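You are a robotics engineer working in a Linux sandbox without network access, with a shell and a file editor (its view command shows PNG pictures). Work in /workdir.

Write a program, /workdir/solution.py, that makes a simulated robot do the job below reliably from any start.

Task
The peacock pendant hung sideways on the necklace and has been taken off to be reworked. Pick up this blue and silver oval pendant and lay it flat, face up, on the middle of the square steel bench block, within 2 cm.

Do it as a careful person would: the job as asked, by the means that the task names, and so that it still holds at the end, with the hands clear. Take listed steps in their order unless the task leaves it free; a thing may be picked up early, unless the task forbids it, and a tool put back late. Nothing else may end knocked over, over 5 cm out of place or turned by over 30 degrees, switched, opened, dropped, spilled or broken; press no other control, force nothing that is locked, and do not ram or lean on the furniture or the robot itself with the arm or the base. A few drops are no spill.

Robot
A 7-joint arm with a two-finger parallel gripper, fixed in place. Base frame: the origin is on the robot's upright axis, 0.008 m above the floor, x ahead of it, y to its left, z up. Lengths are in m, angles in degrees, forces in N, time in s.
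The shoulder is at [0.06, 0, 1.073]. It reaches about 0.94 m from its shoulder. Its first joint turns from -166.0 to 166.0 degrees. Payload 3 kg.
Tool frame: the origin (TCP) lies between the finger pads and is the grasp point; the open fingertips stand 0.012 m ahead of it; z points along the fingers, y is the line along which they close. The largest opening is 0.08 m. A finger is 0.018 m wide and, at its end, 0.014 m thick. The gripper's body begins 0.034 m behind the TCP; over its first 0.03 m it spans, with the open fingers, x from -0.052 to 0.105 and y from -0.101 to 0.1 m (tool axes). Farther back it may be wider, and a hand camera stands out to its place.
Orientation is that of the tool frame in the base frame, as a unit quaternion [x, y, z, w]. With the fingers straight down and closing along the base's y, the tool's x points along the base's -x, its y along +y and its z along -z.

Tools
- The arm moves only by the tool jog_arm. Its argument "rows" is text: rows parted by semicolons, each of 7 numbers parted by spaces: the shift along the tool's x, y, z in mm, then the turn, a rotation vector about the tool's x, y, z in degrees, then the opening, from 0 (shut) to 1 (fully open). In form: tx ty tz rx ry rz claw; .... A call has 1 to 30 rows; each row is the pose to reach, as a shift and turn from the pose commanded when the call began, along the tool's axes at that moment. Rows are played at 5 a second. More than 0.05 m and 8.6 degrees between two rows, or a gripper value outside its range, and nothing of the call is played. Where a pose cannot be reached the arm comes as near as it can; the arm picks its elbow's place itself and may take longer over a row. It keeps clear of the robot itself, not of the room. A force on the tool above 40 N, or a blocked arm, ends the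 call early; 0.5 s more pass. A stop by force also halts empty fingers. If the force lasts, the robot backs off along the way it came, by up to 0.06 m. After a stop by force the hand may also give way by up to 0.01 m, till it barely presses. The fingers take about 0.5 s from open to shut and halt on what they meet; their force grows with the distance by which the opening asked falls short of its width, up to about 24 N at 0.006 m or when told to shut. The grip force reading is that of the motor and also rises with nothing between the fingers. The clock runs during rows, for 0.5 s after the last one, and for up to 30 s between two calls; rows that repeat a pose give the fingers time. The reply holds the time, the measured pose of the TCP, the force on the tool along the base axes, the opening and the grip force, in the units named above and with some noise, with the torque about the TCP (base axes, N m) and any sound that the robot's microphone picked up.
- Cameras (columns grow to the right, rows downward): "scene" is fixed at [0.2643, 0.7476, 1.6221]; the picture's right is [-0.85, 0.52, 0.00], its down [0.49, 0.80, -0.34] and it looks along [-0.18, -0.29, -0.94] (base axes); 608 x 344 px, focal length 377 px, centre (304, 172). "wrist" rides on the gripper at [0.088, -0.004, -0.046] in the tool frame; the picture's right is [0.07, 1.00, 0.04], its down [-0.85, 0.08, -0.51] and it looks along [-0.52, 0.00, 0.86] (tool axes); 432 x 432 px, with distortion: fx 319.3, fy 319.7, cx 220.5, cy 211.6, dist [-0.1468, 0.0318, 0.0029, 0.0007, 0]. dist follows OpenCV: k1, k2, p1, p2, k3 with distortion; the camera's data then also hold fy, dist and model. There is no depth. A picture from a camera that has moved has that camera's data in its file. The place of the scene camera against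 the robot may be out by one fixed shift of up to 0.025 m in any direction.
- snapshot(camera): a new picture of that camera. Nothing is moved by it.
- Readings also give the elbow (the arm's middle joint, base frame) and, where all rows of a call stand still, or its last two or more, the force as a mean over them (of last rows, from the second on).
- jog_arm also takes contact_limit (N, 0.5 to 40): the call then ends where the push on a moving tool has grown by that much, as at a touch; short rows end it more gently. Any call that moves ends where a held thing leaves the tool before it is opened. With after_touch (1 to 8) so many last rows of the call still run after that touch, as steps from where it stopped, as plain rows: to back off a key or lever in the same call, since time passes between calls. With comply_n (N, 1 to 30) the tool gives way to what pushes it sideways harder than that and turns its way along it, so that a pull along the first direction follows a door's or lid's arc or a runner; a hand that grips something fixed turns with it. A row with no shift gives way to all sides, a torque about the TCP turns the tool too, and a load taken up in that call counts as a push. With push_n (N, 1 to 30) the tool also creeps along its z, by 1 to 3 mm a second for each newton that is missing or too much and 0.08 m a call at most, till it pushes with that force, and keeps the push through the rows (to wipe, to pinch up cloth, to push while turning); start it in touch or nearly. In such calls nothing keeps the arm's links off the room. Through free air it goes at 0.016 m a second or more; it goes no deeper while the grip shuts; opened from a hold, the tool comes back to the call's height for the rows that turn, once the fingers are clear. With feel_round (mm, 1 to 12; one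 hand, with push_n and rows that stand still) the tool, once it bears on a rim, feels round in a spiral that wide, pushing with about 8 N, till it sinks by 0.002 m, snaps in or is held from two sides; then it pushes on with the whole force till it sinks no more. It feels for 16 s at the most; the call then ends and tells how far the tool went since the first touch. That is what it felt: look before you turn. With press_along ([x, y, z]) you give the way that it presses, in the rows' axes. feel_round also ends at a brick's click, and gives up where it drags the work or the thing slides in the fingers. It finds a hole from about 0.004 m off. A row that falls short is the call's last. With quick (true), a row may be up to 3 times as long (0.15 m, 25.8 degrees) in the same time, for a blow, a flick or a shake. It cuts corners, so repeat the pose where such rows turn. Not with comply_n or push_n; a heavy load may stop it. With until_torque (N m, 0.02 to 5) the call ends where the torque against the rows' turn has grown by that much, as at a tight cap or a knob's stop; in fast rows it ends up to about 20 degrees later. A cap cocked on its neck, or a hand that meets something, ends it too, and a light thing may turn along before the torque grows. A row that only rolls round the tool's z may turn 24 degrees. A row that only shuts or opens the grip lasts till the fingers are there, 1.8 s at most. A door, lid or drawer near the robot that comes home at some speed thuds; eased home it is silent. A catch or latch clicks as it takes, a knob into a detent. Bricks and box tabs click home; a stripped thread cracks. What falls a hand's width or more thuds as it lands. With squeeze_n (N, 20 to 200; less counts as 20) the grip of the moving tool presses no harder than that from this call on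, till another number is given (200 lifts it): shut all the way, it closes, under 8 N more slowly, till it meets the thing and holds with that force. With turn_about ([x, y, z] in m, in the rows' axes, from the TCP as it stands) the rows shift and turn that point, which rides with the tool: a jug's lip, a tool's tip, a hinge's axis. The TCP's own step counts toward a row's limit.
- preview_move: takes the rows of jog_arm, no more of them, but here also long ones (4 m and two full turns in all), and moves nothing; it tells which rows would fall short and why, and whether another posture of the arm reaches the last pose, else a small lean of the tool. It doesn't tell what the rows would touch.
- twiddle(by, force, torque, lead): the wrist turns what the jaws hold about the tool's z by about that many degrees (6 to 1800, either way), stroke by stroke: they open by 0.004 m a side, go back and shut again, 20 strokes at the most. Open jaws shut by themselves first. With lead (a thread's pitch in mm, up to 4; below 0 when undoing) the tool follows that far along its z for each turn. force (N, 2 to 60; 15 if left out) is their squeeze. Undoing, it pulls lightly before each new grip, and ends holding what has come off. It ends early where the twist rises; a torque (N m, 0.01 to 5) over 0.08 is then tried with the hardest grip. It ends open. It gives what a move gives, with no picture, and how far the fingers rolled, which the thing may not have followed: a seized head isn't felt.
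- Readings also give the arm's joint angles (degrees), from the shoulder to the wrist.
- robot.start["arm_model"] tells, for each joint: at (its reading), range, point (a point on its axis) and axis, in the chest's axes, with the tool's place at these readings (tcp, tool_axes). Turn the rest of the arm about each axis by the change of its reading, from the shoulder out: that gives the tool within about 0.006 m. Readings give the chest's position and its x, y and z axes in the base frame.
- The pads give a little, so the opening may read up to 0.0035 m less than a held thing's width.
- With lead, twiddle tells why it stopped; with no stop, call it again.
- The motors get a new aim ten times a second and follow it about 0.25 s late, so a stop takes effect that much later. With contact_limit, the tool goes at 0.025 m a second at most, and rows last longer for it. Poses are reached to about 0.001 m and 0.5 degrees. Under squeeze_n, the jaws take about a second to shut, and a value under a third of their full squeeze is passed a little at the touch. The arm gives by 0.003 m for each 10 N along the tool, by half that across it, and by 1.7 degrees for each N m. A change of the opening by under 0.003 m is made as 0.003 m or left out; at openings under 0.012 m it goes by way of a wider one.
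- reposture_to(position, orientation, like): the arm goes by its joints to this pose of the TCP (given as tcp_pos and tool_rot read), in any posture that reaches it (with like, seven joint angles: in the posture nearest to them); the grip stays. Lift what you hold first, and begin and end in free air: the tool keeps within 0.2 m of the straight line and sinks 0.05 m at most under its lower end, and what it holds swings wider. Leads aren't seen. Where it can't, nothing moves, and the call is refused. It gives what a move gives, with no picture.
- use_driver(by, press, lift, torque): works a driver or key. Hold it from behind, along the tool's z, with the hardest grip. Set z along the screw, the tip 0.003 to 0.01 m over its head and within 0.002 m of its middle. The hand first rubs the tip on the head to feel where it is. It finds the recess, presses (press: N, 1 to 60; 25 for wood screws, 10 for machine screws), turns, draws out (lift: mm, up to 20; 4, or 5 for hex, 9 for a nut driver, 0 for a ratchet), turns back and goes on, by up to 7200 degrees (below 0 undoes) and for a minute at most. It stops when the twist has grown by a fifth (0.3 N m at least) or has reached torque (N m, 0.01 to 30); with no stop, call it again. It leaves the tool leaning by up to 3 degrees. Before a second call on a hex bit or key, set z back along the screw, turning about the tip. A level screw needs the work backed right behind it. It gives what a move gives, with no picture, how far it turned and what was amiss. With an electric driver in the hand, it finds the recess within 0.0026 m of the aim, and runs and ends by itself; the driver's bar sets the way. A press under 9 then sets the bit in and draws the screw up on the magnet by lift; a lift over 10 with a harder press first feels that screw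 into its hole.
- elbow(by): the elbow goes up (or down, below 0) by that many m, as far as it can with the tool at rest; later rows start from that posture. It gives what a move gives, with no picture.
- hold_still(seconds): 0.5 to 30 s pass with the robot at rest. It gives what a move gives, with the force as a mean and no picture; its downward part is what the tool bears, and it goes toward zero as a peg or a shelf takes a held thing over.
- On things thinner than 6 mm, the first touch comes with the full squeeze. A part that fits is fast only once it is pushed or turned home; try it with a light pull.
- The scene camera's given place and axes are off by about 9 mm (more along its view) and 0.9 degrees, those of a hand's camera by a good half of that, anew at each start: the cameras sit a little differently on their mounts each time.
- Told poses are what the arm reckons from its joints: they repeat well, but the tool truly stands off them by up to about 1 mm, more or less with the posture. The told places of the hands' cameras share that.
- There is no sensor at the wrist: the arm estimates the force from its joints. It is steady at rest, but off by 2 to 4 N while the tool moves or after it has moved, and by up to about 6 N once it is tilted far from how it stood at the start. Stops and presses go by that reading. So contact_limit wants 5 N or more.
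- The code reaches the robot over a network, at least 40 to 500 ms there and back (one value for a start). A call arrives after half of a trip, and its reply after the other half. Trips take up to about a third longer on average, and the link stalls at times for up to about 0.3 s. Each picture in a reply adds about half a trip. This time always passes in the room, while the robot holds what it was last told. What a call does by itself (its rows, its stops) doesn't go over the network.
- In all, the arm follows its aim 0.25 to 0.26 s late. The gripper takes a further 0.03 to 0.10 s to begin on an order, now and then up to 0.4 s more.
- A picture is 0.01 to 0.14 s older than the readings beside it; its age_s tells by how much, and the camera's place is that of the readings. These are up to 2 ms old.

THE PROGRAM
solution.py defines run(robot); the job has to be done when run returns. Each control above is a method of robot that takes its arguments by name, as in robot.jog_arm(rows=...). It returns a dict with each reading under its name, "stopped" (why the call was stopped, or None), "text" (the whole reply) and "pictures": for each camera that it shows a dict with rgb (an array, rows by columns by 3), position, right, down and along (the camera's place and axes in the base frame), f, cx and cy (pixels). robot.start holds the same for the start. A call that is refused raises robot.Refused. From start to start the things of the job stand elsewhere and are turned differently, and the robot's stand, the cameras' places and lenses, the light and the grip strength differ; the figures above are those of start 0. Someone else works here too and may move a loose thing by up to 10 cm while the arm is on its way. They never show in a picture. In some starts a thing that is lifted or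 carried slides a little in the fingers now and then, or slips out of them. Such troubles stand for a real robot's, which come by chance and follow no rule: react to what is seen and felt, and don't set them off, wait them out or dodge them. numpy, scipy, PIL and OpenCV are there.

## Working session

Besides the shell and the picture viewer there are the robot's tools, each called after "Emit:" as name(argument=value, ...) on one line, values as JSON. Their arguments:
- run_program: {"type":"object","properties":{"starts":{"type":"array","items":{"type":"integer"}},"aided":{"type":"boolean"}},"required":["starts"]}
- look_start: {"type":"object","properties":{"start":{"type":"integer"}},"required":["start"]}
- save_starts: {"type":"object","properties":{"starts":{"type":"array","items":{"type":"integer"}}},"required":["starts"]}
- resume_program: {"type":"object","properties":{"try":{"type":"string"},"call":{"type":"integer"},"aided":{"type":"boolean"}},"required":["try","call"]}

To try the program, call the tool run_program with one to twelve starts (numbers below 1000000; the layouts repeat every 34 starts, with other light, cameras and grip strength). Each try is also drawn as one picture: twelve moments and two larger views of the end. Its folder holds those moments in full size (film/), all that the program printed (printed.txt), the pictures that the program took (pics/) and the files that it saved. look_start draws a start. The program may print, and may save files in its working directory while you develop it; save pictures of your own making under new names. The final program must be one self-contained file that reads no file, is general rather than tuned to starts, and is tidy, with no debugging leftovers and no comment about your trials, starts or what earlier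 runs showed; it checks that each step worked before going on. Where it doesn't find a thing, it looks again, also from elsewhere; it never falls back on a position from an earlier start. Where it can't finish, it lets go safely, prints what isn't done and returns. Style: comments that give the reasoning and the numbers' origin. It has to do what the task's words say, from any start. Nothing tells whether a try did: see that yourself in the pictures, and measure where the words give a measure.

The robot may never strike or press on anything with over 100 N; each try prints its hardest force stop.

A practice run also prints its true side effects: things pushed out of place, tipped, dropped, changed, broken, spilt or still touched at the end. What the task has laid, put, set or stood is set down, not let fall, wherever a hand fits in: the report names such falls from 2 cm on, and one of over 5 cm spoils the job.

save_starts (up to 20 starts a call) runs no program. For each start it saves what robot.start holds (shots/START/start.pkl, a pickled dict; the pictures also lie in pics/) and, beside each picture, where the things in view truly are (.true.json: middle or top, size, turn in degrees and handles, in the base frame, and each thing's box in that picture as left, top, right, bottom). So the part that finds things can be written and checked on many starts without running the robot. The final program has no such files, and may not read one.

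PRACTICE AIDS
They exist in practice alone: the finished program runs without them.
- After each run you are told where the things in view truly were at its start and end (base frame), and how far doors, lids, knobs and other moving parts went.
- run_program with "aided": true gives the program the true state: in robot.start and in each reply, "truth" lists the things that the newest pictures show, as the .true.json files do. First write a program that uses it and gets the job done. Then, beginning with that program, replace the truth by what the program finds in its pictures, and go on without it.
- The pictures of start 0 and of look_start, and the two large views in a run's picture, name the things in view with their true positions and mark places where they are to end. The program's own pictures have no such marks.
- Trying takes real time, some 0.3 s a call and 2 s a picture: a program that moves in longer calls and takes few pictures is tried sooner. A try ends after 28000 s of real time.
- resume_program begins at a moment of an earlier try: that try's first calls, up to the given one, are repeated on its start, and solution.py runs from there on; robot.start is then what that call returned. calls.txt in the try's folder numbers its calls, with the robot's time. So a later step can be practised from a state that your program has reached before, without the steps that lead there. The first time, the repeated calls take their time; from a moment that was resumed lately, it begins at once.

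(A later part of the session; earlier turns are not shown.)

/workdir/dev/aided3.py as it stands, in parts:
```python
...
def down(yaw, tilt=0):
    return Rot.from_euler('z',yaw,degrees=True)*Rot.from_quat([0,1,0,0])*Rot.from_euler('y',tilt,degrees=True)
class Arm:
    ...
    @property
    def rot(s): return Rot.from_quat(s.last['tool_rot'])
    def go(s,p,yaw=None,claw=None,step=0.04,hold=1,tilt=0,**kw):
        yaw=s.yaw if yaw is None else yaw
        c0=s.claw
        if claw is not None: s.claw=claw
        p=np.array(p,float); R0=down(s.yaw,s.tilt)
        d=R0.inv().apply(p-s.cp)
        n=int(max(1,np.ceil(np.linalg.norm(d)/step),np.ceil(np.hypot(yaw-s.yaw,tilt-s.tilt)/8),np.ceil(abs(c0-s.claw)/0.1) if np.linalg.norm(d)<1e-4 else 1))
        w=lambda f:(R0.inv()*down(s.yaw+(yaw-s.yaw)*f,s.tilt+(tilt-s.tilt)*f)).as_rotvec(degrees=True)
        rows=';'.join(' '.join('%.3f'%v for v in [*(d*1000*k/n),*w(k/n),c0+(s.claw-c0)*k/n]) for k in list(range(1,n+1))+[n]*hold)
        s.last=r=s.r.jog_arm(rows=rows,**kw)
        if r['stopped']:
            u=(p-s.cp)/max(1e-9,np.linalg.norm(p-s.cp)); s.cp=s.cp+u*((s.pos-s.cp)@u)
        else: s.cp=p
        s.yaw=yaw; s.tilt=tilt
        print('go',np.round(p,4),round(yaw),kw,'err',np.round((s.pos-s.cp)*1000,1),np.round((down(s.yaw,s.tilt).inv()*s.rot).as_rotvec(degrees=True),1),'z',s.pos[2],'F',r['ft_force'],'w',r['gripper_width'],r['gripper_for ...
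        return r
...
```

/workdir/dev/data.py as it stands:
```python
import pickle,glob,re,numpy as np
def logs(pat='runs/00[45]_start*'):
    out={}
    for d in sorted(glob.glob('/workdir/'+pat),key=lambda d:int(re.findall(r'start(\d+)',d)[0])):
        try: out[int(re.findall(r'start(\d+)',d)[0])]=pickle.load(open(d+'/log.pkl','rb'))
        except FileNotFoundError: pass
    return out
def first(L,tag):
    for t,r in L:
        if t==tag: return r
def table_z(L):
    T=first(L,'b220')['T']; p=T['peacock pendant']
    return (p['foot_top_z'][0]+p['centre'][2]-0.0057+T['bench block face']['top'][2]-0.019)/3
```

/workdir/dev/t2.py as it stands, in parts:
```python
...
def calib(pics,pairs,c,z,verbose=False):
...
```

View /tmp/c.png

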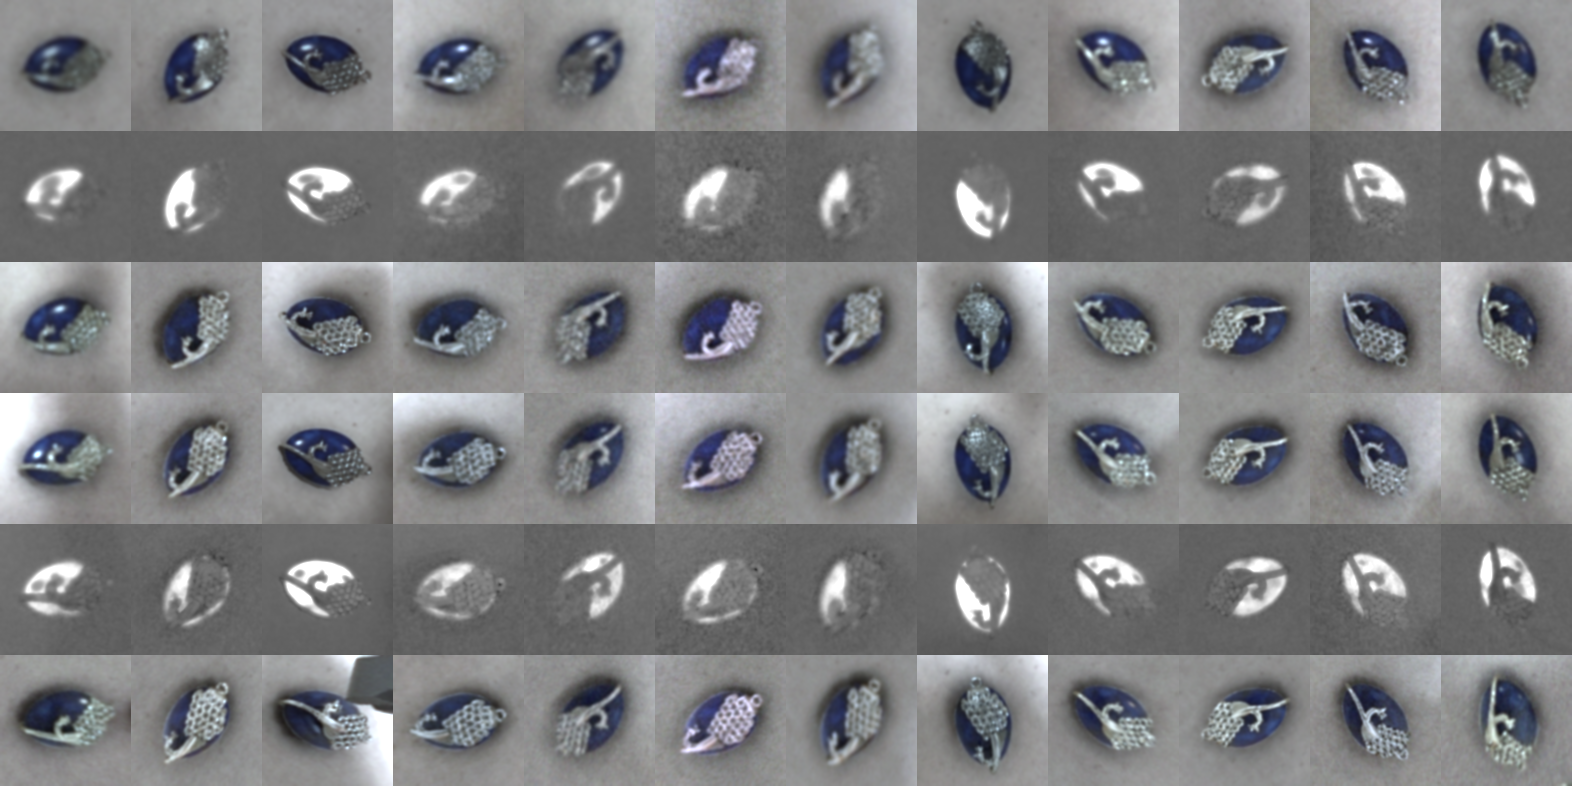

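```bash
cd /workdir; cat > dev/vision.py <<'E'
from dataclasses import dataclass

import cv2
import numpy as np
from scipy.ndimage import map_coordinates, maximum_filter
from scipy.optimize import least_squares, minimize
from scipy.spatial.transform import Rotation

MM = 0.001

# The things' own sizes. They may differ by some percent, which the fits allow for.
STONE_AXES = (15 * MM, 11 * MM)    # half length and half width of the oval blue stone
RIM_HEIGHT = 4 * MM                # its widest line above what it lies on
PENDANT_LENGTH = 38 * MM           # with the silver loop and wire at its ends
PENDANT_HEIGHT = 11 * MM           # with the silver peacock on its face
BLOCK_SIDE = 64 * MM
BLOCK_HEIGHT = 19 * MM

# The gripper, from its data sheet.
FULL_OPENING = 80 * MM
TIP = 12 * MM                      # fingertips ahead of the TCP
FINGER_WIDTH = 18 * MM
FINGER_THICKNESS = 14 * MM


def unit(degrees):
    """Level unit vector(s) at the given heading(s)."""
    a = np.radians(degrees)
    return np.stack([np.cos(a), np.sin(a)], -1)


def blur(image, sigma):
    return cv2.GaussianBlur(image, (0, 0), sigma)


# ---------------------------------------------------------------- pictures

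class View:
    """A picture with its camera. `mount` is the camera's true shift and turn from its told
    pose, in its own axes; `hidden` holds sets of points whose hulls cover the fingers."""

    def __init__(self, picture, mount=np.zeros(6), hidden=()):
        self.picture, self.hidden = picture, hidden
        told = np.array([picture["right"], picture["down"], picture["along"]], float).T
        self.origin = np.asarray(picture["position"]) + told @ mount[:3]
        self.axes = told @ Rotation.from_rotvec(mount[3:]).as_matrix()
        self.focal = np.array([picture["f"], picture.get("fy", picture["f"])], float)
        self.centre = np.array([picture["cx"], picture["cy"]], float)
        self.dist = np.asarray(picture.get("dist", np.zeros(5)), float)

    def remounted(self, mount):
        return View(self.picture, mount, self.hidden)

    def project(self, points):
        c = (points - self.origin) @ self.axes
        # The clip keeps points far outside the picture from folding back into it.
        n = np.clip(c[..., :2] / np.maximum(c[..., 2:], 1e-6), -1.5, 1.5)
        x, y = n[..., 0], n[..., 1]
        k1, k2, p1, p2, k3 = self.dist
        r2 = x * x + y * y
        radial = 1 + r2 * (k1 + r2 * (k2 + r2 * k3))
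        bent = np.stack([x * radial + 2 * p1 * x * y + p2 * (r2 + 2 * x * x),
                         y * radial + 2 * p2 * x * y + p1 * (r2 + 2 * y * y)], -1)
        return self.centre + self.focal * bent

    def on_plane(self, pixels, z):
        """Where the rays through these pixels meet the level plane at height z."""
        matrix = np.array([[self.focal[0], 0, self.centre[0]],
                           [0, self.focal[1], self.centre[1]], [0, 0, 1]])
        n = cv2.undistortPointsIter(np.asarray(pixels, float).reshape(-1, 1, 2), matrix, self.dist,
                                    None, None, (cv2.TERM_CRITERIA_COUNT, 20, 0))[:, 0]
        rays = np.c_[n, np.ones(len(n))] @ self.axes.T
        return (self.origin + rays * (z - self.origin[2]) / rays[:, 2:])[:, :2]

    def clear_pixels(self):
        clear = np.ones(self.picture["rgb"].shape[:2], np.uint8)
        for points in self.hidden:
            cv2.fillConvexPoly(clear, cv2.convexHull(self.project(points).astype(np.int32)), 0)
        return clear


class TopView:
    """A square of the level plane at height z as if seen from straight above, so that things
    have their true size and shape. Columns run along x and rows along y. Colours are
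    logarithms: light, shade and colour cast then only add to them and drop out of differences."""

    def __init__(self, view, centre, half, step, z):
        self.step = step
        n = round(half / step)
        self.corner = np.asarray(centre[:2], float) - n * step
        ticks = np.arange(2 * n + 1) * step
        self.xy = self.corner + np.stack(np.meshgrid(ticks, ticks), -1)
        pixels = view.project(np.dstack([self.xy, np.full(self.xy.shape[:2], z)])).astype(np.float32)
        # The slight blur and the 4 added grey levels keep the grain of dark pixels down.
        colour = np.log(blur(view.picture["rgb"].astype(np.float32), 0.6) + 4)
        self.colour = cv2.remap(colour, pixels, None, cv2.INTER_LINEAR, borderMode=cv2.BORDER_REPLICATE)
        self.seen = cv2.remap(view.clear_pixels(), pixels, None, cv2.INTER_NEAREST) > 0

    def sample(self, image, xy):
        cells = (np.asarray(xy) - self.corner) / self.step
        return map_coordinates(image, [cells[..., 1], cells[..., 0]], order=1, output=float)

    def against_ground(self, span=70 * MM):
        """The colours less those of the ground about them: a median over `span`, which is
        over twice the width of the pendant and of the tools' handles."""
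        small = cv2.resize(self.colour, None, fx=self.step / (span / 21), fy=self.step / (span / 21),
                           interpolation=cv2.INTER_AREA)
        ground = cv2.medianBlur(np.uint8(small * 45 + 0.5), 21).astype(np.float32) / 45
        return self.colour - cv2.resize(blur(ground, 1), self.colour.shape[1::-1])

    def slopes(self, image):
        """Slopes along x and y, per cell, less the broad part that soft shadows give."""
        sharp = blur(image, 0.7) - blur(image, 4)
        return cv2.Sobel(sharp, -1, 1, 0) / 8, cv2.Sobel(sharp, -1, 0, 1) / 8

    def shifted(self, image, offset):
        """The image as seen `offset` (in m) away from each cell."""
        move = np.float32([[1, 0, -offset[0] / self.step], [0, 1, -offset[1] / self.step]])
        return cv2.warpAffine(image, move, image.shape[::-1])

    def peaks(self, scores, headings, apart, count):
        """The best (score, place, heading) of one score map per heading."""
        best = np.max(scores, 0) * self.seen
        rows, columns = np.nonzero((best == maximum_filter(best, round(apart / self.step))) & (best > 0))
        found = [(best[r, c], self.xy[r, c], headings[np.argmax([s[r, c] for s in scores])])
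                 for r, c in zip(rows, columns)]
        return sorted(found, key=lambda f: -f[0])[:count]


# ---------------------------------------------------------------- the pendant

@dataclass
class Pendant:
    xy: np.ndarray      # the stone's middle
    heading: float      # of its long axis
    outline: float      # how well its rim fits the oval, 0 to 1
    blue: float         # the share of the oval that is blue
    silver: float       # the share that is pale metal


def oval(heading, scale=1.0, count=32):
    """Points round the stone's rim, from its middle, and their outward normals."""
    a, b = STONE_AXES
    t = unit(np.arange(count) * 360 / count)
    axes = np.array([unit(heading), unit(heading + 90)])
    normals = t * [b, a]
    return t * [a * scale, b * scale] @ axes, normals / np.linalg.norm(normals, axis=1)[:, None] @ axes


def blueness(colour):
    return colour[..., 2] - (colour[..., 0] + colour[..., 1]) / 2


def pendant_guesses(view, centre, half, z, count):
    """Places where a dark, bluish oval of the pendant's size lies on lighter ground."""
    top = TopView(view, centre, half, 1.5 * MM, z + RIM_HEIGHT)
    colour = top.against_ground()
    stone = np.clip(blueness(colour), 0, 0.5) + np.clip(-colour[..., 0], 0, 1)
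    gx, gy = top.slopes(stone)
    headings, scores = np.arange(0, 180, 20), []
    for heading in headings:
        rim = [top.shifted(np.tanh(np.maximum(-gx * n[0] - gy * n[1], 0) / 0.06).astype(np.float32), p)
               for p, n in zip(*oval(heading, count=16))]
        scores.append(np.mean(rim, 0))
    # Copper discs are as large and as dark, but red.
    tint = np.clip(0.6 + 3 * blur(blueness(colour), 4), 0.1, 1)
    return top.peaks([s * tint for s in scores], headings, 30 * MM, count)


def fit_pendant(view, xy, heading, z):
    """Fits the stone's rim near a guess, in a close picture."""
    top = TopView(view, xy, 45 * MM, 0.5 * MM, z + RIM_HEIGHT)
    colour = blur(top.against_ground(), 1)
    blue = blueness(colour)
    gx, gy = top.slopes(np.clip(blue, 0, 0.5) + 0.3 * np.clip(-colour[..., 0], 0, 1.5))

    def rim(p):
        points, normals = oval(p[2] * 5, 1 + p[3] * 0.05, 64)
        points = points + xy + p[:2] * MM
        inward = -top.sample(gx, points) * normals[:, 0] - top.sample(gy, points) * normals[:, 1]
        return np.mean(np.tanh(np.maximum(inward, 0) / 0.03))

    starts = [np.array([dx, dy, (heading + turn) / 5, 0.0])
              for dx in range(-4, 5, 2) for dy in range(-4, 5, 2) for turn in range(-45, 46, 15)]
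    fits = [minimize(lambda p: 0.02 * p[3] ** 2 - rim(p), p0, method="Nelder-Mead",
                     options={"initial_simplex": p0 + np.vstack([np.zeros(4), np.eye(4)]),
                              "xatol": 0.05, "fatol": 1e-3})
            for p0 in sorted(starts, key=rim)[-4:]]
    p = min(fits, key=lambda fit: fit.fun).x
    middle, heading = xy + p[:2] * MM, p[2] * 5
    inside = in_oval(top.xy - middle, heading, 0.9)
    is_blue = blue[inside] > 0.25
    return Pendant(middle, heading % 180, rim(p), is_blue.mean(), np.mean(~is_blue & (colour[inside][:, 0] > -0.9)))


def in_oval(offsets, heading, scale):
    a, b = STONE_AXES
    return np.hypot(offsets @ unit(heading) / a, offsets @ unit(heading + 90) / b) < scale


# ---------------------------------------------------------------- the block

@dataclass
class Block:
    xy: np.ndarray
    heading: float
    score: float


def block_guesses(view, centre, half, z, step, count):
    """Places where four straight edges enclose a plain square of the block's size."""
    top = TopView(view, centre, half, step, z + BLOCK_HEIGHT)
    gx, gy = top.slopes(top.colour)
    seen = cv2.erode(np.uint8(top.seen), np.ones((5, 5)))
    headings, scores = np.arange(0, 90, 4), []
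    for heading in headings:
        sides = []
        for n in unit([heading, heading + 90]):
            across = np.linalg.norm(gx * n[0] + gy * n[1], axis=2)
            along = np.linalg.norm(gy * n[0] - gx * n[1], axis=2)
            edge = (np.tanh(np.maximum(across - along, 0) / 0.02) * seen).astype(np.float32)
            line = np.mean([top.shifted(edge, np.array([-n[1], n[0]]) * t * BLOCK_SIDE)
                            for t in np.linspace(-0.42, 0.42, 9)], 0)
            sides += [top.shifted(line, n * s * BLOCK_SIDE / 2) for s in (-1, 1)]
        scores.append((np.mean(sides, 0) + np.min(sides, 0)) / 2)
    busy = np.tanh(np.linalg.norm(np.dstack([gx, gy]), axis=2) / 0.04)
    size = round(0.6 * BLOCK_SIDE / step) | 1
    busy = cv2.blur(busy, (size, size))
    return [Block(xy, heading, score) for score, xy, heading in
            top.peaks([s - busy for s in scores], headings, BLOCK_SIDE, count)]
E
cat > dev/t5.py <<'E'
import json,time,pickle
from vision import *
for i in range(int(__import__('sys').argv[1]),int(__import__('sys').argv[2])):
    s=pickle.load(open(f'shots/{i}/start.pkl','rb')); T=json.load(open(f'shots/{i}/pics/000_scene.true.json'))['things']
    v=View(s['pictures']['scene']); t=time.time()
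    g=pendant_guesses(v,(0.35,0.45),0.45,0.76,5); t1=time.time()
    b=block_guesses(v,(0.35,0.45),0.45,0.76,0.002,3)
    print(i,'P',' '.join('%.2f%s'%(x[0],'*' if np.linalg.norm(x[1]-T[0]['centre'][:2])<0.05 else '') for x in g),'B',' '.join('%.2f%s'%(x.score,'*' if np.linalg.norm(x.xy-T[1]['top'][:2])<0.05 else '') for x in b),'%.1f %.1f'%(t1-t,time.time()-t1))
E
python dev/t5.py 0 40
```

```text
0 P 0.93* 0.67 0.54 0.53 0.50 B 0.66* 0.16 0.15 0.5 0.8
1 P 0.78* 0.56 0.55 0.47 0.46 B 0.60* 0.13 0.12 0.4 0.8
2 P 0.83* 0.65 0.60 0.54 0.49 B 0.25* 0.17 0.10 0.4 0.8
3 P 0.75* 0.55 0.51 0.51 0.50 B 0.52* 0.16 0.14 0.3 0.8
4 P 0.97* 0.58 0.55 0.54 0.54 B 0.59* 0.08 0.05 0.4 0.8
5 P 0.97* 0.74 0.67 0.65 0.64 B 0.42* 0.10 0.09 0.4 0.8
6 P 0.89* 0.62 0.58 0.53 0.51 B 0.55* 0.30 0.24 0.4 0.8
7 P 0.84* 0.64 0.56 0.53 0.53 B 0.43* 0.12 0.07 0.4 0.7
8 P 0.80* 0.56 0.51 0.50 0.44 B 0.59* 0.14 0.09 0.4 0.8
9 P 0.85* 0.61 0.60 0.57 0.56 B 0.46* 0.10 0.10 0.4 0.8
10 P 0.96* 0.60 0.53 0.52 0.50 B 0.56* 0.15 0.14 0.4 0.7
11 P 0.78* 0.68 0.67 0.67 0.67 B 0.28* 0.08 0.08 0.3 0.8
12 P 0.90* 0.64 0.56 0.54 0.49 B 0.55* 0.09 0.08 0.4 0.7
13 P 0.83* 0.49 0.46 0.46 0.45 B 0.43* 0.10 0.06 0.3 0.8
14 P 0.95* 0.59 0.55 0.45 0.42 B 0.54* 0.05 0.04 0.4 0.8
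15 P 0.91* 0.55 0.53 0.49 0.48 B 0.49* 0.18 0.09 0.4 0.8
16 P 0.91* 0.66 0.64 0.62 0.60 B 0.41* 0.14 0.07 0.4 0.8
17 P 0.81* 0.71 0.68 0.62 0.61 B 0.41* 0.02 0.01 0.4 0.7
18 P 0.87* 0.66 0.64 0.63 0.63 B 0.47* 0.05 0.01 0.3 0.7
19 P 0.97* 0.73 0.66 0.65 0.64 B 0.51* 0.06 0.05 0.3 0.7
20 P 0.66* 0.64 0.54 0.53 0.53 B 0.44* 0.15 0.05 0.3 0.7
21 P 0.86* 0.70 0.63 0.63 0.60 B 0.55* 0.07 0.06 0.3 0.7
22 P 0.75 0.71 0.70 0.68* 0.65* B 0.55* 0.16 0.14 0.3 0.7
23 P 0.98* 0.70 0.64 0.63 0.63 B 0.56* 0.22 0.21 0.3 0.7
24 P 0.98* 0.74 0.69 0.55 0.53 B 0.49* 0.10 0.08 0.4 0.8
25 P 0.80* 0.65 0.64 0.56 0.53 B 0.36* 0.20 0.19 0.3 0.7
26 P 0.94* 0.64 0.57 0.54 0.53 B 0.24* 0.10 0.09 0.3 0.7
27 P 0.86* 0.43 0.39 0.32 0.32 B 0.63* 0.20 0.18 0.4 0.8
28 P 0.96* 0.66 0.57 0.55 0.55 B 0.55* 0.07 0.06 0.4 0.8
29 P 0.84* 0.68 0.66 0.58 0.57 B 0.38* 0.14 0.10 0.4 0.7
30 P 0.93* 0.68 0.67 0.63 0.63 B 0.50* 0.12 0.11 0.3 0.7
31 P 0.94* 0.72 0.69 0.67 0.67 B 0.56* 0.11 0.08 0.4 0.8
32 P 0.92* 0.65 0.54 0.54 0.48 B 0.40* 0.08 0.07 0.3 0.7
33 P 0.80* 0.64 0.63 0.63 0.59 B 0.54* 0.25 0.16 0.3 0.7
34 P 0.96* 0.57 0.53 0.52 0.51 B 0.38* 0.11 0.08 0.3 0.7
35 P 0.92* 0.61 0.60 0.56 0.55 B 0.60* 0.09 0.07 0.3 0.7
36 P 0.88* 0.71 0.60 0.46 0.44 B 0.63* 0.12 0.10 0.3 0.7
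37 P 0.91* 0.56 0.52 0.51 0.51 B 0.59* 0.14 0.11 0.3 0.7
38 P 0.77 0.70 0.68* 0.67 0.66 B 0.72* 0.11 0.08 0.3 0.7
39 P 0.89* 0.68 0.62 0.61 0.59 B 0.44* 0.13 0.08 0.4 0.7
```

```bash
cd /workdir; python - <<'E'
s=open('dev/vision.py').read()
s=s.replace('''    return top.peaks([s * tint for s in scores], headings, 30 * MM, count)''','''    # Parts of pliers and of the robot fit the oval too, but go on beyond it.
    beyond = np.mean([top.shifted(np.minimum(np.abs(colour).max(2) / 0.5, 1), p)
                      for p in 24 * MM * unit(np.arange(0, 360, 20))], 0)
    return top.peaks([s * tint * (1 - 0.7 * beyond) for s in scores], headings, 30 * MM, count)''')
open('dev/vision.py','w').write(s)
E
python dev/t5.py 0 40 | cut -c1-22 | paste - - - -
cat > dev/t6.py <<'E'
from data import *
from vision import *
import t2,time
D=logs(); E={}
for s,L in D.items():
    z=table_z(L); P=first(L,'p220')['T']['peacock pendant']['centre']
    if first(L,'p220s'):
        pics=[first(L,t)['pictures']['wrist'] for t in ('p220','p120t','p100a','p100r')]
        x=t2.calib(pics,[(0,2),(2,3),(0,3),(1,2),(1,3)],P,0.76)
    else: x=pickle.load(open('dev/cal.pkl','rb'))[s]
    for tag,r in L[1:]:
        v=View(r['pictures']['wrist'],x[:6]); p=r['T']['peacock pendant']; b=r['T']['bench block face']
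        if tag[0]=='p' or tag[:5]=='after':
            zz=x[6]+(0.019 if p['centre'][2]>z+0.015 else 0)
            g=pendant_guesses(v,p['centre'],0.15,zz,3)
            F=[fit_pendant(v,a[1],a[2],zz) for a in g]
            k=int(np.argmin([np.linalg.norm(f.xy-p['centre'][:2]) for f in F])); f=F.pop(k)
            d=(f.xy-p['centre'][:2])*1000
            E.setdefault(tag,[]).append([d@unit(p['yaw']+90),d@unit(p['yaw']),(f.heading-p['yaw']-90+90)%180-90,f.outline,f.blue,f.silver,k])
            for o in F:
                if o.outline>0.35 and o.blue>0.1: print('false',s,tag,np.round(o.xy,3),'%.2f %.2f %.2f'%(o.outline,o.blue,o.silver))
        if tag[0]=='b' or tag in('over','after'):
            B=block_guesses(v,b['top'],0.15,x[6],0.001,2)
            d=(B[0].xy-b['top'][:2])*1000
            E.setdefault('B'+tag,[]).append([*d,(B[0].heading-b['yaw']-6+45)%90-45,B[0].score,B[1].score if len(B)>1 else 0])
np.set_printoptions(precision=2,suppress=True,linewidth=150)
for t,e in E.items():
    e=np.array(e); print(t,len(e),'mean',e.mean(0),'\n     min',e.min(0),'max',e.max(0))
E
python dev/t6.py
```

```text
0 P 0.87* 0.50 0.45 0.	1 P 0.75* 0.49 0.41 0.	2 P 0.80* 0.44 0.42 0.	3 P 0.73* 0.49 0.47 0.
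4 P 0.92* 0.49 0.48 0.	5 P 0.94* 0.66 0.54 0.	6 P 0.86* 0.46 0.43 0.	7 P 0.81* 0.57 0.47 0.
8 P 0.77* 0.44 0.43 0.	9 P 0.81* 0.54 0.46 0.	10 P 0.92* 0.46 0.46 0	11 P 0.75* 0.59 0.51 0
12 P 0.85* 0.57 0.44 0	13 P 0.80* 0.41 0.40 0	14 P 0.87* 0.49 0.49 0	15 P 0.87* 0.46 0.45 0
16 P 0.88* 0.55 0.53 0	17 P 0.78* 0.54 0.52 0	18 P 0.84* 0.56 0.50 0	19 P 0.93* 0.58 0.53 0
20 P 0.58* 0.57 0.51 0	21 P 0.83* 0.62 0.60 0	22 P 0.61 0.59* 0.55 0	23 P 0.95* 0.58 0.56 0
24 P 0.93* 0.60 0.60 0	25 P 0.77* 0.52 0.46 0	26 P 0.90* 0.45 0.44 0	27 P 0.82* 0.35 0.34 0
28 P 0.86* 0.51 0.47 0	29 P 0.79* 0.60 0.52 0	30 P 0.89* 0.63 0.55 0	31 P 0.91* 0.64 0.50 0
32 P 0.87* 0.48 0.47 0	33 P 0.73* 0.56 0.51 0	34 P 0.91* 0.46 0.46 0	35 P 0.81* 0.51 0.46 0
36 P 0.83* 0.50 0.49 0	37 P 0.88* 0.45 0.43 0	38 P 0.64 0.62 0.62* 0	39 P 0.86* 0.62 0.50 0
false 2 p100 [0.17  0.343] 0.37 0.13 0.72
false 3 p120t [0.558 0.52 ] 0.38 0.45 0.46
false 14 after [0.495 0.669] 0.44 0.55 0.26
false 14 after2 [0.497 0.675] 0.36 0.27 0.51
false 14 after2 [0.506 0.757] 0.35 0.30 0.57
false 20 p100r [0.065 0.379] 0.35 0.38 0.03
Bb220 12 mean [ 0.5   0.33 -0.08  0.59  0.07] 
     min [-1.   -1.   -2.    0.44  0.  ] max [2.   2.   2.   0.83 0.18]
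Bb100 12 mean [ 0.17 -0.33 -0.42  0.68  0.04] 
     min [-1.   -1.   -2.    0.56  0.  ] max [1.   1.   2.   0.84 0.08]
Bb100r 4 mean [0.5  0.   0.   0.65 0.04] 
     min [-1.   -1.   -2.    0.61  0.  ] max [1.   1.   1.   0.69 0.07]
p220 12 mean [-0.93 -0.12 -0.39  0.65  0.37  0.6   0.  ] 
     min [ -1.62  -0.87 -12.89   0.44   0.25   0.48   0.  ] max [ 0.21  1.16 10.66  0.82  0.47  0.72  0.  ]
p100r 12 mean [-1.14 -0.11 -0.35  0.61  0.37  0.6   0.  ] 
     min [ -2.42  -0.95 -12.66   0.49   0.22   0.52   0.  ] max [ 0.18  0.7  13.97  0.77  0.47  0.74  0.  ]
p100 18 mean [-1.   -0.03  0.41  0.66  0.38  0.59  0.  ] 
     min [ -2.76  -1.43 -15.07   0.42   0.14   0.45   0.  ] max [2.3  1.27 9.78 0.85 0.53 0.79 0.  ]
p50 18 mean [-1.06 -0.02 -3.66  0.63  0.37  0.59  0.  ] 
     min [ -3.41  -1.4  -22.98   0.41   0.13   0.4    0.  ] max [1.66 1.46 6.17 0.72 0.57 0.82 0.  ]
p25 15 mean [-0.55 -0.15 -2.58  0.61  0.34  0.63  0.  ] 
     min [ -4.23  -1.21 -11.6    0.46   0.08   0.42   0.  ] max [2.98 1.37 2.83 0.7  0.55 0.89 0.  ]
after2 12 mean [-0.96 -0.3   3.98  0.63  0.32  0.66  0.25] 
     min [-2.54 -1.44 -6.68  0.46  0.16  0.52  0.  ] max [-0.08  1.16 10.06  0.71  0.47  0.8   2.  ]
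Bover 8 mean [ 0.5  -5.13  1.12  0.28  0.  ] 
     min [ -6.   -11.    -7.     0.15   0.  ] max [7.   2.   6.   0.49 0.01]
after 8 mean [-0.86  0.09  2.88  0.68  0.34  0.63  0.12] 
     min [-2.66 -0.88 -1.19  0.59  0.2   0.5   0.  ] max [ 0.67  1.19 11.46  0.73  0.49  0.76  1.  ]
Bafter 8 mean [4.38 5.5  0.12 0.15 0.06] 
     min [-1.   -3.   -2.    0.06  0.  ] max [31.   49.    2.    0.21  0.1 ]
p220s 8 mean [-0.74 -0.12  1.17  0.69  0.37  0.59  0.  ] 
     min [-1.46 -0.89 -3.09  0.47  0.21  0.46  0.  ] max [0.9  1.19 8.54 0.82 0.5  0.74 0.  ]
p120t 8 mean [-0.92 -0.07  4.41  0.69  0.35  0.62  0.  ] 
     min [ -2.05  -0.58 -10.36   0.57   0.29   0.55   0.  ] max [ 0.28  1.69 11.21  0.82  0.43  0.69  0.  ]
p100a 8 mean [-1.19  0.24 -2.94  0.68  0.41  0.57  0.  ] 
     min [ -2.45  -0.36 -13.14   0.44   0.27   0.45   0.  ] max [-0.44  1.61  4.68  0.83  0.53  0.7   0.  ]
```

```bash
cd /workdir; cat > dev/t7.py <<'E'
from data import *
from vision import *
import t2
D=logs(); S=[]
for s,L in D.items():
    z=table_z(L); P=first(L,'p220')['T']['peacock pendant']['centre']
    if first(L,'p220s'):
        pics=[first(L,t)['pictures']['wrist'] for t in ('p220','p120t','p100a','p100r')]
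        x=t2.calib(pics,[(0,2),(2,3),(0,3),(1,2),(1,3)],P,0.76)
    else: x=pickle.load(open('dev/cal.pkl','rb'))[s]
    for tag,r in L[1:]:
        if tag[0]=='p' or tag[:5]=='after':
            p=r['T']['peacock pendant']; S.append((s,tag,r['pictures']['wrist'],x[:6],x[6]+(0.019 if p['centre'][2]>z+0.015 else 0),p))
pickle.dump(S,open('dev/pend.pkl','wb'))
E
python dev/t7.py; cat > dev/t8.py <<'E'
import pickle
from vision import *
S=pickle.load(open('dev/pend.pkl','rb')); A=[];G=[]
for s,tag,pic,m,z,p in S:
    if tag in('p25',): continue
    top=TopView(View(pic,m),p['centre'],0.045,0.00025,z+0.004); c=top.against_ground()
    a=np.arange(-100,101)*0.00025; g=np.stack(np.meshgrid(a,a),-1)
    xy=p['centre'][:2]+g[...,:1]*unit(p['yaw']+90)+g[...,1:]*unit(p['yaw']+180)
    A.append(np.dstack([top.sample(c[...,k],xy) for k in range(3)]))
    if tag=='p120t': G.append(A[-1])
A=np.array(A); G=np.array(G)
ims=[np.exp(A.mean(0))*200,np.repeat((np.clip(blueness(A),0,0.5).mean(0)*500)[...,None],3,2),np.exp(G.mean(0))*200,np.exp(G[0])*200]
W=[]
for im in ims:
    im=cv2.resize(np.clip(im,0,255).astype(np.uint8),None,fx=2,fy=2)
    for k in range(-20,21,5):
        for j in range(-20,21,5): cv2.circle(im,(201+k*8,201+j*8),1,(255,0,0))
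    cv2.ellipse(im,(201-8,201),(120,88),0,0,360,(0,255,0)); W.append(im)
cv2.imwrite('/tmp/c.png',np.hstack(W)[...,::-1])
E
python dev/t8.py
```

```text
(no output)
```

View /tmp/c.png

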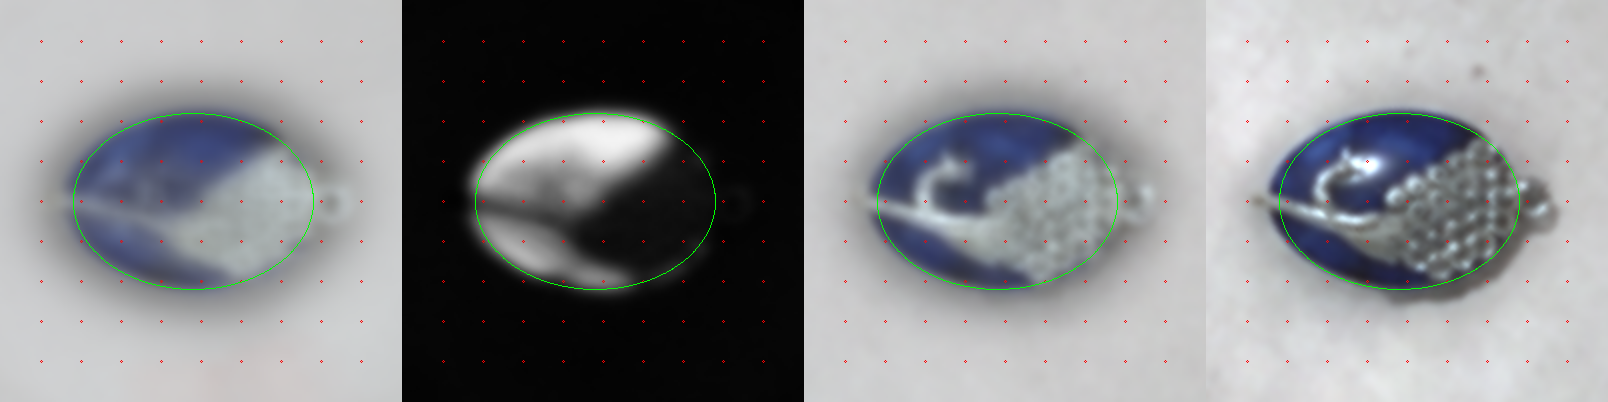

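```bash
cd /workdir; cat > dev/t9.py <<'E'
import pickle,itertools
import vision
from vision import *
S=pickle.load(open('dev/pend.pkl','rb'))
pre=[]
for s,tag,pic,m,z,p in S:
    v=View(pic,m); xy=np.array(p['centre'][:2])+np.random.RandomState(s).uniform(-2,2,2)*MM
    top=TopView(v,xy,0.045,0.0005,z+0.004); pre.append((tag,p,xy,top,top.against_ground(),v))
def ov(heading,scale,a,b,e,count=64):
    t=unit(np.arange(count)*360/count)
    r=(np.abs(t)**e).sum(1)**(-1/e); q=t*r[:,None]
    n=np.sign(q)*np.abs(q)**(e-1)/[a,b]; n/=np.linalg.norm(n,axis=1)[:,None]
    ax=np.array([unit(heading),unit(heading+90)])
    return q*[a*scale,b*scale]@ax,n@ax
def run(a,b,e,wd,wt,g0,wo,ks):
    E=[]
    for tag,P,xy,top,c0,v in pre:
        colour=blur(c0,1); blue=blueness(colour); L=c0.mean(2)
        tex=np.clip(blur(np.abs(L-blur(L,2)),1.5)/0.08,0,1)
        B=np.clip(blue,0,0.5)
        gx,gy=top.slopes(B+wd*np.clip(-colour[...,0],0,1.5)+wt*tex)
        def rim(p):
            pts,n=ov(p[2]*5,1+p[3]*0.05,a,b,e); pts=pts+xy+p[:2]*MM
            inward=-top.sample(gx,pts)*n[:,0]-top.sample(gy,pts)*n[:,1]
            r=np.mean(np.tanh(np.maximum(inward,0)/g0))
            if wo: r-=wo*np.mean(top.sample(B,pts+n*0.0015))/0.5
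            return r
        h=P['yaw']+90+10
        st=[np.array([dx,dy,(h+t)/5,0.]) for dx in(-3,0,3) for dy in(-3,0,3) for t in(-30,-15,0,15)]
        fits=[minimize(lambda p:ks*p[3]**2-rim(p),p0,method='Nelder-Mead',options={"initial_simplex":p0+np.vstack([np.zeros(4),np.eye(4)]),"xatol":0.1,"fatol":2e-3}) for p0 in sorted(st,key=rim)[-2:]]
        p=min(fits,key=lambda f:f.fun).x; d=(xy+p[:2]*MM-P['centre'][:2])*1000
        E.append([d@unit(P['yaw']+90),d@unit(P['yaw']),(p[2]*5-P['yaw'])%180-90,p[3],rim(p)])
    E=np.array(E); np.set_printoptions(precision=2,suppress=True,linewidth=170)
    print((a,b,e,wd,wt,g0,wo,ks),'mean',E.mean(0),'sd',E.std(0),'max',np.abs(E-E.mean(0)).max(0)[:3],E[:,4].min().round(2),flush=True)
for args in [(.015,.011,2,.3,0,.03,0,.02),(.016,.011,1.85,.3,0,.03,0,.02),(.016,.011,1.85,.3,0,.03,1,.05),(.016,.011,1.85,.3,.3,.03,1,.05),(.016,.011,1.85,.6,0,.06,1,.05),(.016,.011,1.85,.1,0,.03,1,.05),(.016,.011,1.85,.1,0,.1,0.5,.03),(.016,.011,1.85,.3,0.15,.1,0.5,.03),(.016,.011,2,.3,0.15,.1,0.5,.03)]: run(*args)
E
python dev/t9.py
```

```text
(0.015, 0.011, 2, 0.3, 0, 0.03, 0, 0.02) mean [-0.89 -0.1   1.06  0.15  0.65] sd [1.2  0.67 6.34 0.4  0.09] max [ 3.84  1.81 18.73] 0.44
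(0.016, 0.011, 1.85, 0.3, 0, 0.03, 0, 0.02) mean [-0.4  -0.13  0.27  0.14  0.65] sd [1.12 0.64 5.58 0.46 0.09] max [ 2.95  1.48 15.5 ] 0.42
(0.016, 0.011, 1.85, 0.3, 0, 0.03, 1, 0.05) mean [-0.55 -0.    0.31  0.25  0.6 ] sd [0.98 0.64 4.65 0.32 0.1 ] max [ 2.95  1.42 15.17] 0.37
(0.016, 0.011, 1.85, 0.3, 0.3, 0.03, 1, 0.05) mean [-0.37 -0.14  0.51  0.57  0.7 ] sd [1.05 0.66 6.24 0.36 0.07] max [ 3.29  1.86 20.41] 0.51
(0.016, 0.011, 1.85, 0.6, 0, 0.06, 1, 0.05) mean [-0.52 -0.02 -0.13  0.21  0.56] sd [0.95 0.64 3.79 0.3  0.1 ] max [ 2.84  1.39 13.39] 0.32
(0.016, 0.011, 1.85, 0.1, 0, 0.03, 1, 0.05) mean [-0.82 -0.03  1.67  0.14  0.54] sd [0.74 0.65 4.52 0.26 0.09] max [ 2.33  1.39 19.48] 0.29
(0.016, 0.011, 1.85, 0.1, 0, 0.1, 0.5, 0.03) mean [-0.65 -0.05  0.76  0.03  0.3 ] sd [0.8  0.62 3.83 0.24 0.09] max [ 2.81  1.51 18.16] 0.13
(0.016, 0.011, 1.85, 0.3, 0.15, 0.1, 0.5, 0.03) mean [-0.46 -0.09  0.19  0.21  0.4 ] sd [0.93 0.64 4.11 0.35 0.09] max [ 2.93  1.4  19.03] 0.2
(0.016, 0.011, 2, 0.3, 0.15, 0.1, 0.5, 0.03) mean [-0.31 -0.12  0.89  0.06  0.4 ] sd [0.81 0.61 2.37 0.35 0.09] max [ 3.01  1.4  10.91] 0.23
```

```bash
cd /workdir; sed -i '$d' dev/t9.py; cat >> dev/t9.py <<'E'
for args in [(.016,.011,2,.3,0,.1,0.5,.03),(.016,.011,2,.6,0,.1,0.5,.03),(.016,.011,2,.6,0,.06,1,.05),(.016,.011,2,.6,0,.15,0.5,.02),(.016,.011,2,.6,0,.15,0,.02),(.0165,.011,2,.6,0,.1,0.5,.03),(.016,.0108,2,.6,0,.1,0.5,.03),(.016,.011,2,1,0,.15,0.5,.03),(.016,.011,2,.6,0.15,.1,0.5,.03)]: run(*args)
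E
python dev/t9.py
```

```text
(0.016, 0.011, 2, 0.3, 0, 0.1, 0.5, 0.03) mean [-0.45 -0.08  0.77 -0.11  0.38] sd [0.81 0.61 2.47 0.25 0.1 ] max [ 2.75  1.43 12.16] 0.17
(0.016, 0.011, 2, 0.6, 0, 0.1, 0.5, 0.03) mean [-0.32 -0.08  0.47 -0.05  0.47] sd [0.96 0.62 2.53 0.34 0.11] max [ 2.96  1.37 11.64] 0.24
(0.016, 0.011, 2, 0.6, 0, 0.06, 1, 0.05) mean [-0.42 -0.06  0.68  0.09  0.57] sd [0.88 0.61 2.34 0.31 0.1 ] max [2.68 1.34 7.62] 0.34
(0.016, 0.011, 2, 0.6, 0, 0.15, 0.5, 0.02) mean [-0.37 -0.07  0.47 -0.1   0.37] sd [0.91 0.62 2.36 0.35 0.11] max [ 2.89  1.41 12.75] 0.17
(0.016, 0.011, 2, 0.6, 0, 0.15, 0, 0.02) mean [-0.27 -0.09  0.47 -0.18  0.39] sd [1.01 0.62 2.77 0.36 0.1 ] max [ 3.03  1.44 11.94] 0.19
(0.0165, 0.011, 2, 0.6, 0, 0.1, 0.5, 0.03) mean [-0.18 -0.1   0.94 -0.17  0.47] sd [0.82 0.6  1.77 0.3  0.1 ] max [2.72 1.42 4.89] 0.25
(0.016, 0.0108, 2, 0.6, 0, 0.1, 0.5, 0.03) mean [-0.34 -0.05  0.29  0.08  0.47] sd [0.92 0.62 3.04 0.3  0.11] max [ 2.83  1.4  12.92] 0.24
(0.016, 0.011, 2, 1, 0, 0.15, 0.5, 0.03) mean [-0.28 -0.08  0.38 -0.06  0.46] sd [0.98 0.63 2.35 0.36 0.11] max [ 2.94  1.42 11.52] 0.23
(0.016, 0.011, 2, 0.6, 0.15, 0.1, 0.5, 0.03) mean [-0.24 -0.11  0.6   0.06  0.49] sd [0.96 0.62 2.91 0.37 0.1 ] max [ 3.14  1.37 15.22] 0.29
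```

```bash
cd /workdir; cat > dev/main.py <<'E'
"""Lays the peacock pendant flat and face up on the middle of the steel bench block.

The scene camera only suggests where to look. The hand camera is first calibrated on the grain
of the bench, which also gives the bench's height, and then measures the block and the pendant.
The pendant is pinched by its rim where the fingers have room, carried low and set down by
touch. Each step is checked, and the job is taken up again from whatever is then seen.
"""
from dataclasses import dataclass
from itertools import combinations, product

import cv2
import numpy as np
from scipy.ndimage import map_coordinates, maximum_filter
from scipy.optimize import least_squares, minimize
from scipy.spatial.transform import Rotation

MM = 0.001

# The things' own sizes. They may differ by some percent, which the fits allow for.
STONE_AXES = (16.5 * MM, 11 * MM)  # half length and half width of the oval blue stone
RIM_HEIGHT = 4 * MM                # its widest line above what it lies on
PENDANT_LENGTH = 38 * MM           # with the silver loop and wire at its ends
PENDANT_HEIGHT = 11 * MM           # with the silver peacock on its face
BLOCK_SIDE = 64 * MM
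BLOCK_HEIGHT = 19 * MM

# The robot, from its description.
SHOULDER = np.array([0.06, 0.0])
REACH = 0.80                       # from the shoulder's axis, with the fingers straight down
FULL_OPENING = 80 * MM
TIP = 12 * MM                      # fingertips ahead of the TCP
FINGER_WIDTH = 18 * MM
FINGER_THICKNESS = 14 * MM
TOUCH = 6.0                        # N; just over the 2 to 4 N error of the force reading

# A work bench's usual height. It only aims the first pictures, which measure the true one.
USUAL_BENCH = 0.75

# Heights of the TCP over the surface that is worked on.
SEARCH_HEIGHT = 0.20               # the picture then covers the 10 cm that a thing may be moved
LOOK_HEIGHT = 0.09                 # about 2 px a mm, with the thing in the picture's middle
READY_HEIGHT = 0.045               # the fingertips still clear the tools, 3 cm at the tallest
CARRY_LIFT = 0.035                 # clears the block and the tools, and keeps any fall short


class GiveUp(Exception):
    """The job can't be finished; the text says what is missing."""


def unit(degrees):
    """Level unit vector(s) at the given heading(s)."""
    a = np.radians(degrees)
    return np.stack([np.cos(a), np.sin(a)], -1)


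def wrap(degrees, about=0.0, period=360.0):
    return about + (degrees - about + period / 2) % period - period / 2


def distance(a, b):
    return float(np.linalg.norm(np.subtract(a, b)))


def azimuth(xy):
    return float(np.degrees(np.arctan2(xy[1] - SHOULDER[1], xy[0] - SHOULDER[0])))


def pulled_in(xy, radius):
    """The place itself, or the one on the way to it that lies `radius` from the shoulder."""
    return SHOULDER + unit(azimuth(xy)) * min(radius, distance(xy, SHOULDER))


def blur(image, sigma):
    return cv2.GaussianBlur(image, (0, 0), sigma)


# ---------------------------------------------------------------- pictures

class View:
    """A picture with its camera. `mount` is the camera's true shift and turn from its told
    pose, in its own axes; `hidden` holds sets of points whose hulls cover the fingers."""

    def __init__(self, picture, mount=np.zeros(6), hidden=()):
        self.picture, self.hidden = picture, hidden
        told = np.array([picture["right"], picture["down"], picture["along"]], float).T
        self.origin = np.asarray(picture["position"]) + told @ mount[:3]
        self.axes = told @ Rotation.from_rotvec(mount[3:]).as_matrix()
        self.focal = np.array([picture["f"], picture.get("fy", picture["f"])], float)
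        self.centre = np.array([picture["cx"], picture["cy"]], float)
        self.dist = np.asarray(picture.get("dist", np.zeros(5)), float)

    def remounted(self, mount):
        return View(self.picture, mount, self.hidden)

    def project(self, points):
        c = (points - self.origin) @ self.axes
        # The clip keeps points far outside the picture from folding back into it.
        n = np.clip(c[..., :2] / np.maximum(c[..., 2:], 1e-6), -1.5, 1.5)
        x, y = n[..., 0], n[..., 1]
        k1, k2, p1, p2, k3 = self.dist
        r2 = x * x + y * y
        radial = 1 + r2 * (k1 + r2 * (k2 + r2 * k3))
        bent = np.stack([x * radial + 2 * p1 * x * y + p2 * (r2 + 2 * x * x),
                         y * radial + 2 * p2 * x * y + p1 * (r2 + 2 * y * y)], -1)
        return self.centre + self.focal * bent

    def on_plane(self, pixels, z):
        """Where the rays through these pixels meet the level plane at height z."""
        matrix = np.array([[self.focal[0], 0, self.centre[0]],
                           [0, self.focal[1], self.centre[1]], [0, 0, 1]])
        n = cv2.undistortPointsIter(np.asarray(pixels, float).reshape(-1, 1, 2), matrix, self.dist,
                                    None, None, (cv2.TERM_CRITERIA_COUNT, 20, 0))[:, 0]
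        rays = np.c_[n, np.ones(len(n))] @ self.axes.T
        return (self.origin + rays * (z - self.origin[2]) / rays[:, 2:])[:, :2]

    def aim(self, z):
        """The place at height z that lies in the picture's middle."""
        return self.on_plane(self.centre, z)[0]

    def carried_to(self, xy, z, new_z):
        """The place at height new_z that lies in line with the given one."""
        return self.origin[:2] + (xy - self.origin[:2]) * (self.origin[2] - new_z) / (self.origin[2] - z)

    def clear_pixels(self):
        clear = np.ones(self.picture["rgb"].shape[:2], np.uint8)
        for points in self.hidden:
            cv2.fillConvexPoly(clear, cv2.convexHull(self.project(points).astype(np.int32)), 0)
        return clear


class TopView:
    """A square of the level plane at height z as if seen from straight above, so that things
    have their true size and shape. Columns run along x and rows along y. Colours are
    logarithms: light, shade and colour cast then only add to them and drop out of differences."""

    def __init__(self, view, centre, half, step, z):
        self.step = step
        n = round(half / step)
        self.corner = np.asarray(centre, float) - n * step
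        ticks = np.arange(2 * n + 1) * step
        self.xy = self.corner + np.stack(np.meshgrid(ticks, ticks), -1)
        pixels = np.float32(view.project(np.dstack([self.xy, np.full(self.xy.shape[:2], z)])))
        # The slight blur and the 4 added grey levels keep the noise of dark pixels down.
        colour = np.log(blur(np.float32(view.picture["rgb"]), 0.6) + 4)
        self.colour = cv2.remap(colour, pixels, None, cv2.INTER_LINEAR, borderMode=cv2.BORDER_REPLICATE)
        self.seen = cv2.remap(view.clear_pixels(), pixels, None, cv2.INTER_NEAREST) > 0

    def sample(self, image, xy):
        cells = (np.asarray(xy) - self.corner) / self.step
        return map_coordinates(image, [cells[..., 1], cells[..., 0]], order=1, output=float)

    def shifted(self, image, offset):
        """The image's values at `offset` (in m) from each cell."""
        move = np.float32([[1, 0, -offset[0] / self.step], [0, 1, -offset[1] / self.step]])
        return cv2.warpAffine(np.float32(image), move, image.shape[::-1])

    def against_ground(self):
        """The colours less those of the ground about them: their median over 7 cm, in which
        the pendant or a tool's handle is the lesser part. OpenCV's wide median needs bytes,
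        and 45 steps for each unit of the logarithm just fit into one."""
        shrink = self.step * 21 / 0.07
        small = cv2.resize(self.colour, None, fx=shrink, fy=shrink, interpolation=cv2.INTER_AREA)
        ground = np.float32(cv2.medianBlur(np.uint8(small * 45 + 0.5), 21)) / 45
        return self.colour - cv2.resize(blur(ground, 1), self.seen.shape[::-1])

    def peaks(self, scores, headings, apart, count):
        """The best few (score, place, heading), from one map of scores for each heading."""
        best = np.max(scores, 0) * self.seen
        cells = np.argwhere((best == maximum_filter(best, round(apart / self.step))) & (best > 0))
        found = [(best[r, c], self.xy[r, c], headings[np.argmax([s[r, c] for s in scores])])
                 for r, c in cells]
        return sorted(found, key=lambda f: -f[0])[:count]


def slopes(image):
    """Slopes along x and y, per cell, less the broad part that soft shadows give."""
    sharp = blur(image, 0.7) - blur(image, 4)
    return cv2.Sobel(sharp, -1, 1, 0) / 8, cv2.Sobel(sharp, -1, 0, 1) / 8


# ---------------------------------------------------------------- the hand camera's calibration

def bench_grain(view, centre, z):
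    """The bench's fine speckle in cells of 1 mm, and the cells where nothing else shows."""
    top = TopView(view, centre, 0.13, MM, z)
    grey = top.colour.mean(2)
    grain = blur(grey, 0.8) - blur(grey, 3)
    spread = 1.5 * np.median(np.abs(grain[top.seen])) + 1e-6  # its standard deviation
    # Things stand off the plane and shadows move with the hand: their strong edges are left out.
    strong = cv2.blur(np.float32(np.abs(grain) > 4 * spread), (5, 5)) > 0.4
    bare = cv2.erode(np.uint8(top.seen & ~strong), np.ones((7, 7))) > 0
    return top, np.float32(np.clip(grain / spread, -3, 3) * bare), bare


def match_grain(first, second, search):
    """Places of 4 cm patches of speckle in one top view, and up to `search` cells off in another."""
    (top, grain, bare), (_, other, other_bare) = first, second
    other = np.pad(other, search)
    half, pairs = 20, []
    for r, c in product(range(0, len(grain) - 2 * half, half), repeat=2):
        patch = np.s_[r:r + 2 * half + 1, c:c + 2 * half + 1]
        if min(bare[patch].mean(), other_bare[patch].mean()) < 0.7:
            continue
        size = 2 * (half + search) + 1
        match = cv2.matchTemplate(other[r:r + size, c:c + size], grain[patch], cv2.TM_CCORR_NORMED)
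        _, best, _, (x, y) = cv2.minMaxLoc(match)
        # Unrelated speckle of this size correlates by about 0.25 at the most.
        if best > 0.3 and 0 < min(x, y) and max(x, y) < 2 * search:
            fine = [(a - b) / (2 * min(a - 2 * m + b, -1e-6))
                    for a, m, b in (match[y, x - 1:x + 2], match[y - 1:y + 2, x])]
            place = top.xy[r + half, c + half]
            pairs.append([place, place + (np.array([x, y]) - search + fine) * top.step])
    return np.reshape(pairs, (-1, 2, 2))


def calibrate(views, centre, z):
    """The camera's mount and the bench's height with which all views agree, or None."""
    fit = np.r_[np.zeros(6), z]
    for search in (30, 5):  # first over the whole error of the told poses, then what is left
        mounted = [view.remounted(fit[:6]) for view in views]
        grains = [bench_grain(view, centre, fit[6]) for view in mounted]
        matches = []
        for i, j in combinations(range(len(views)), 2):
            places = np.insert(match_grain(grains[i], grains[j], search), 2, fit[6], axis=2)
            if len(places) >= 8:
                matches.append((i, j, mounted[i].project(places[:, 0]), mounted[j].project(places[:, 1])))
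        if len({k for match in matches for k in match[:2]}) < len(views):
            return None

        def gaps(p):
            moved = [view.remounted(p[:6]) for view in views]
            return np.concatenate([moved[i].on_plane(a, p[6]) - moved[j].on_plane(b, p[6])
                                   for i, j, a, b in matches]).ravel() / MM

        # The mount is told to about 5 mm and 0.5 degrees; that holds what the views leave open.
        for loss in ("soft_l1", "cauchy"):
            fit = least_squares(lambda p: np.r_[gaps(p), p[:3] / (5 * MM), p[3:6] / np.radians(0.5)],
                                fit, loss=loss, x_scale=MM).x
        if abs(fit[6] - z) > 0.12:
            return None
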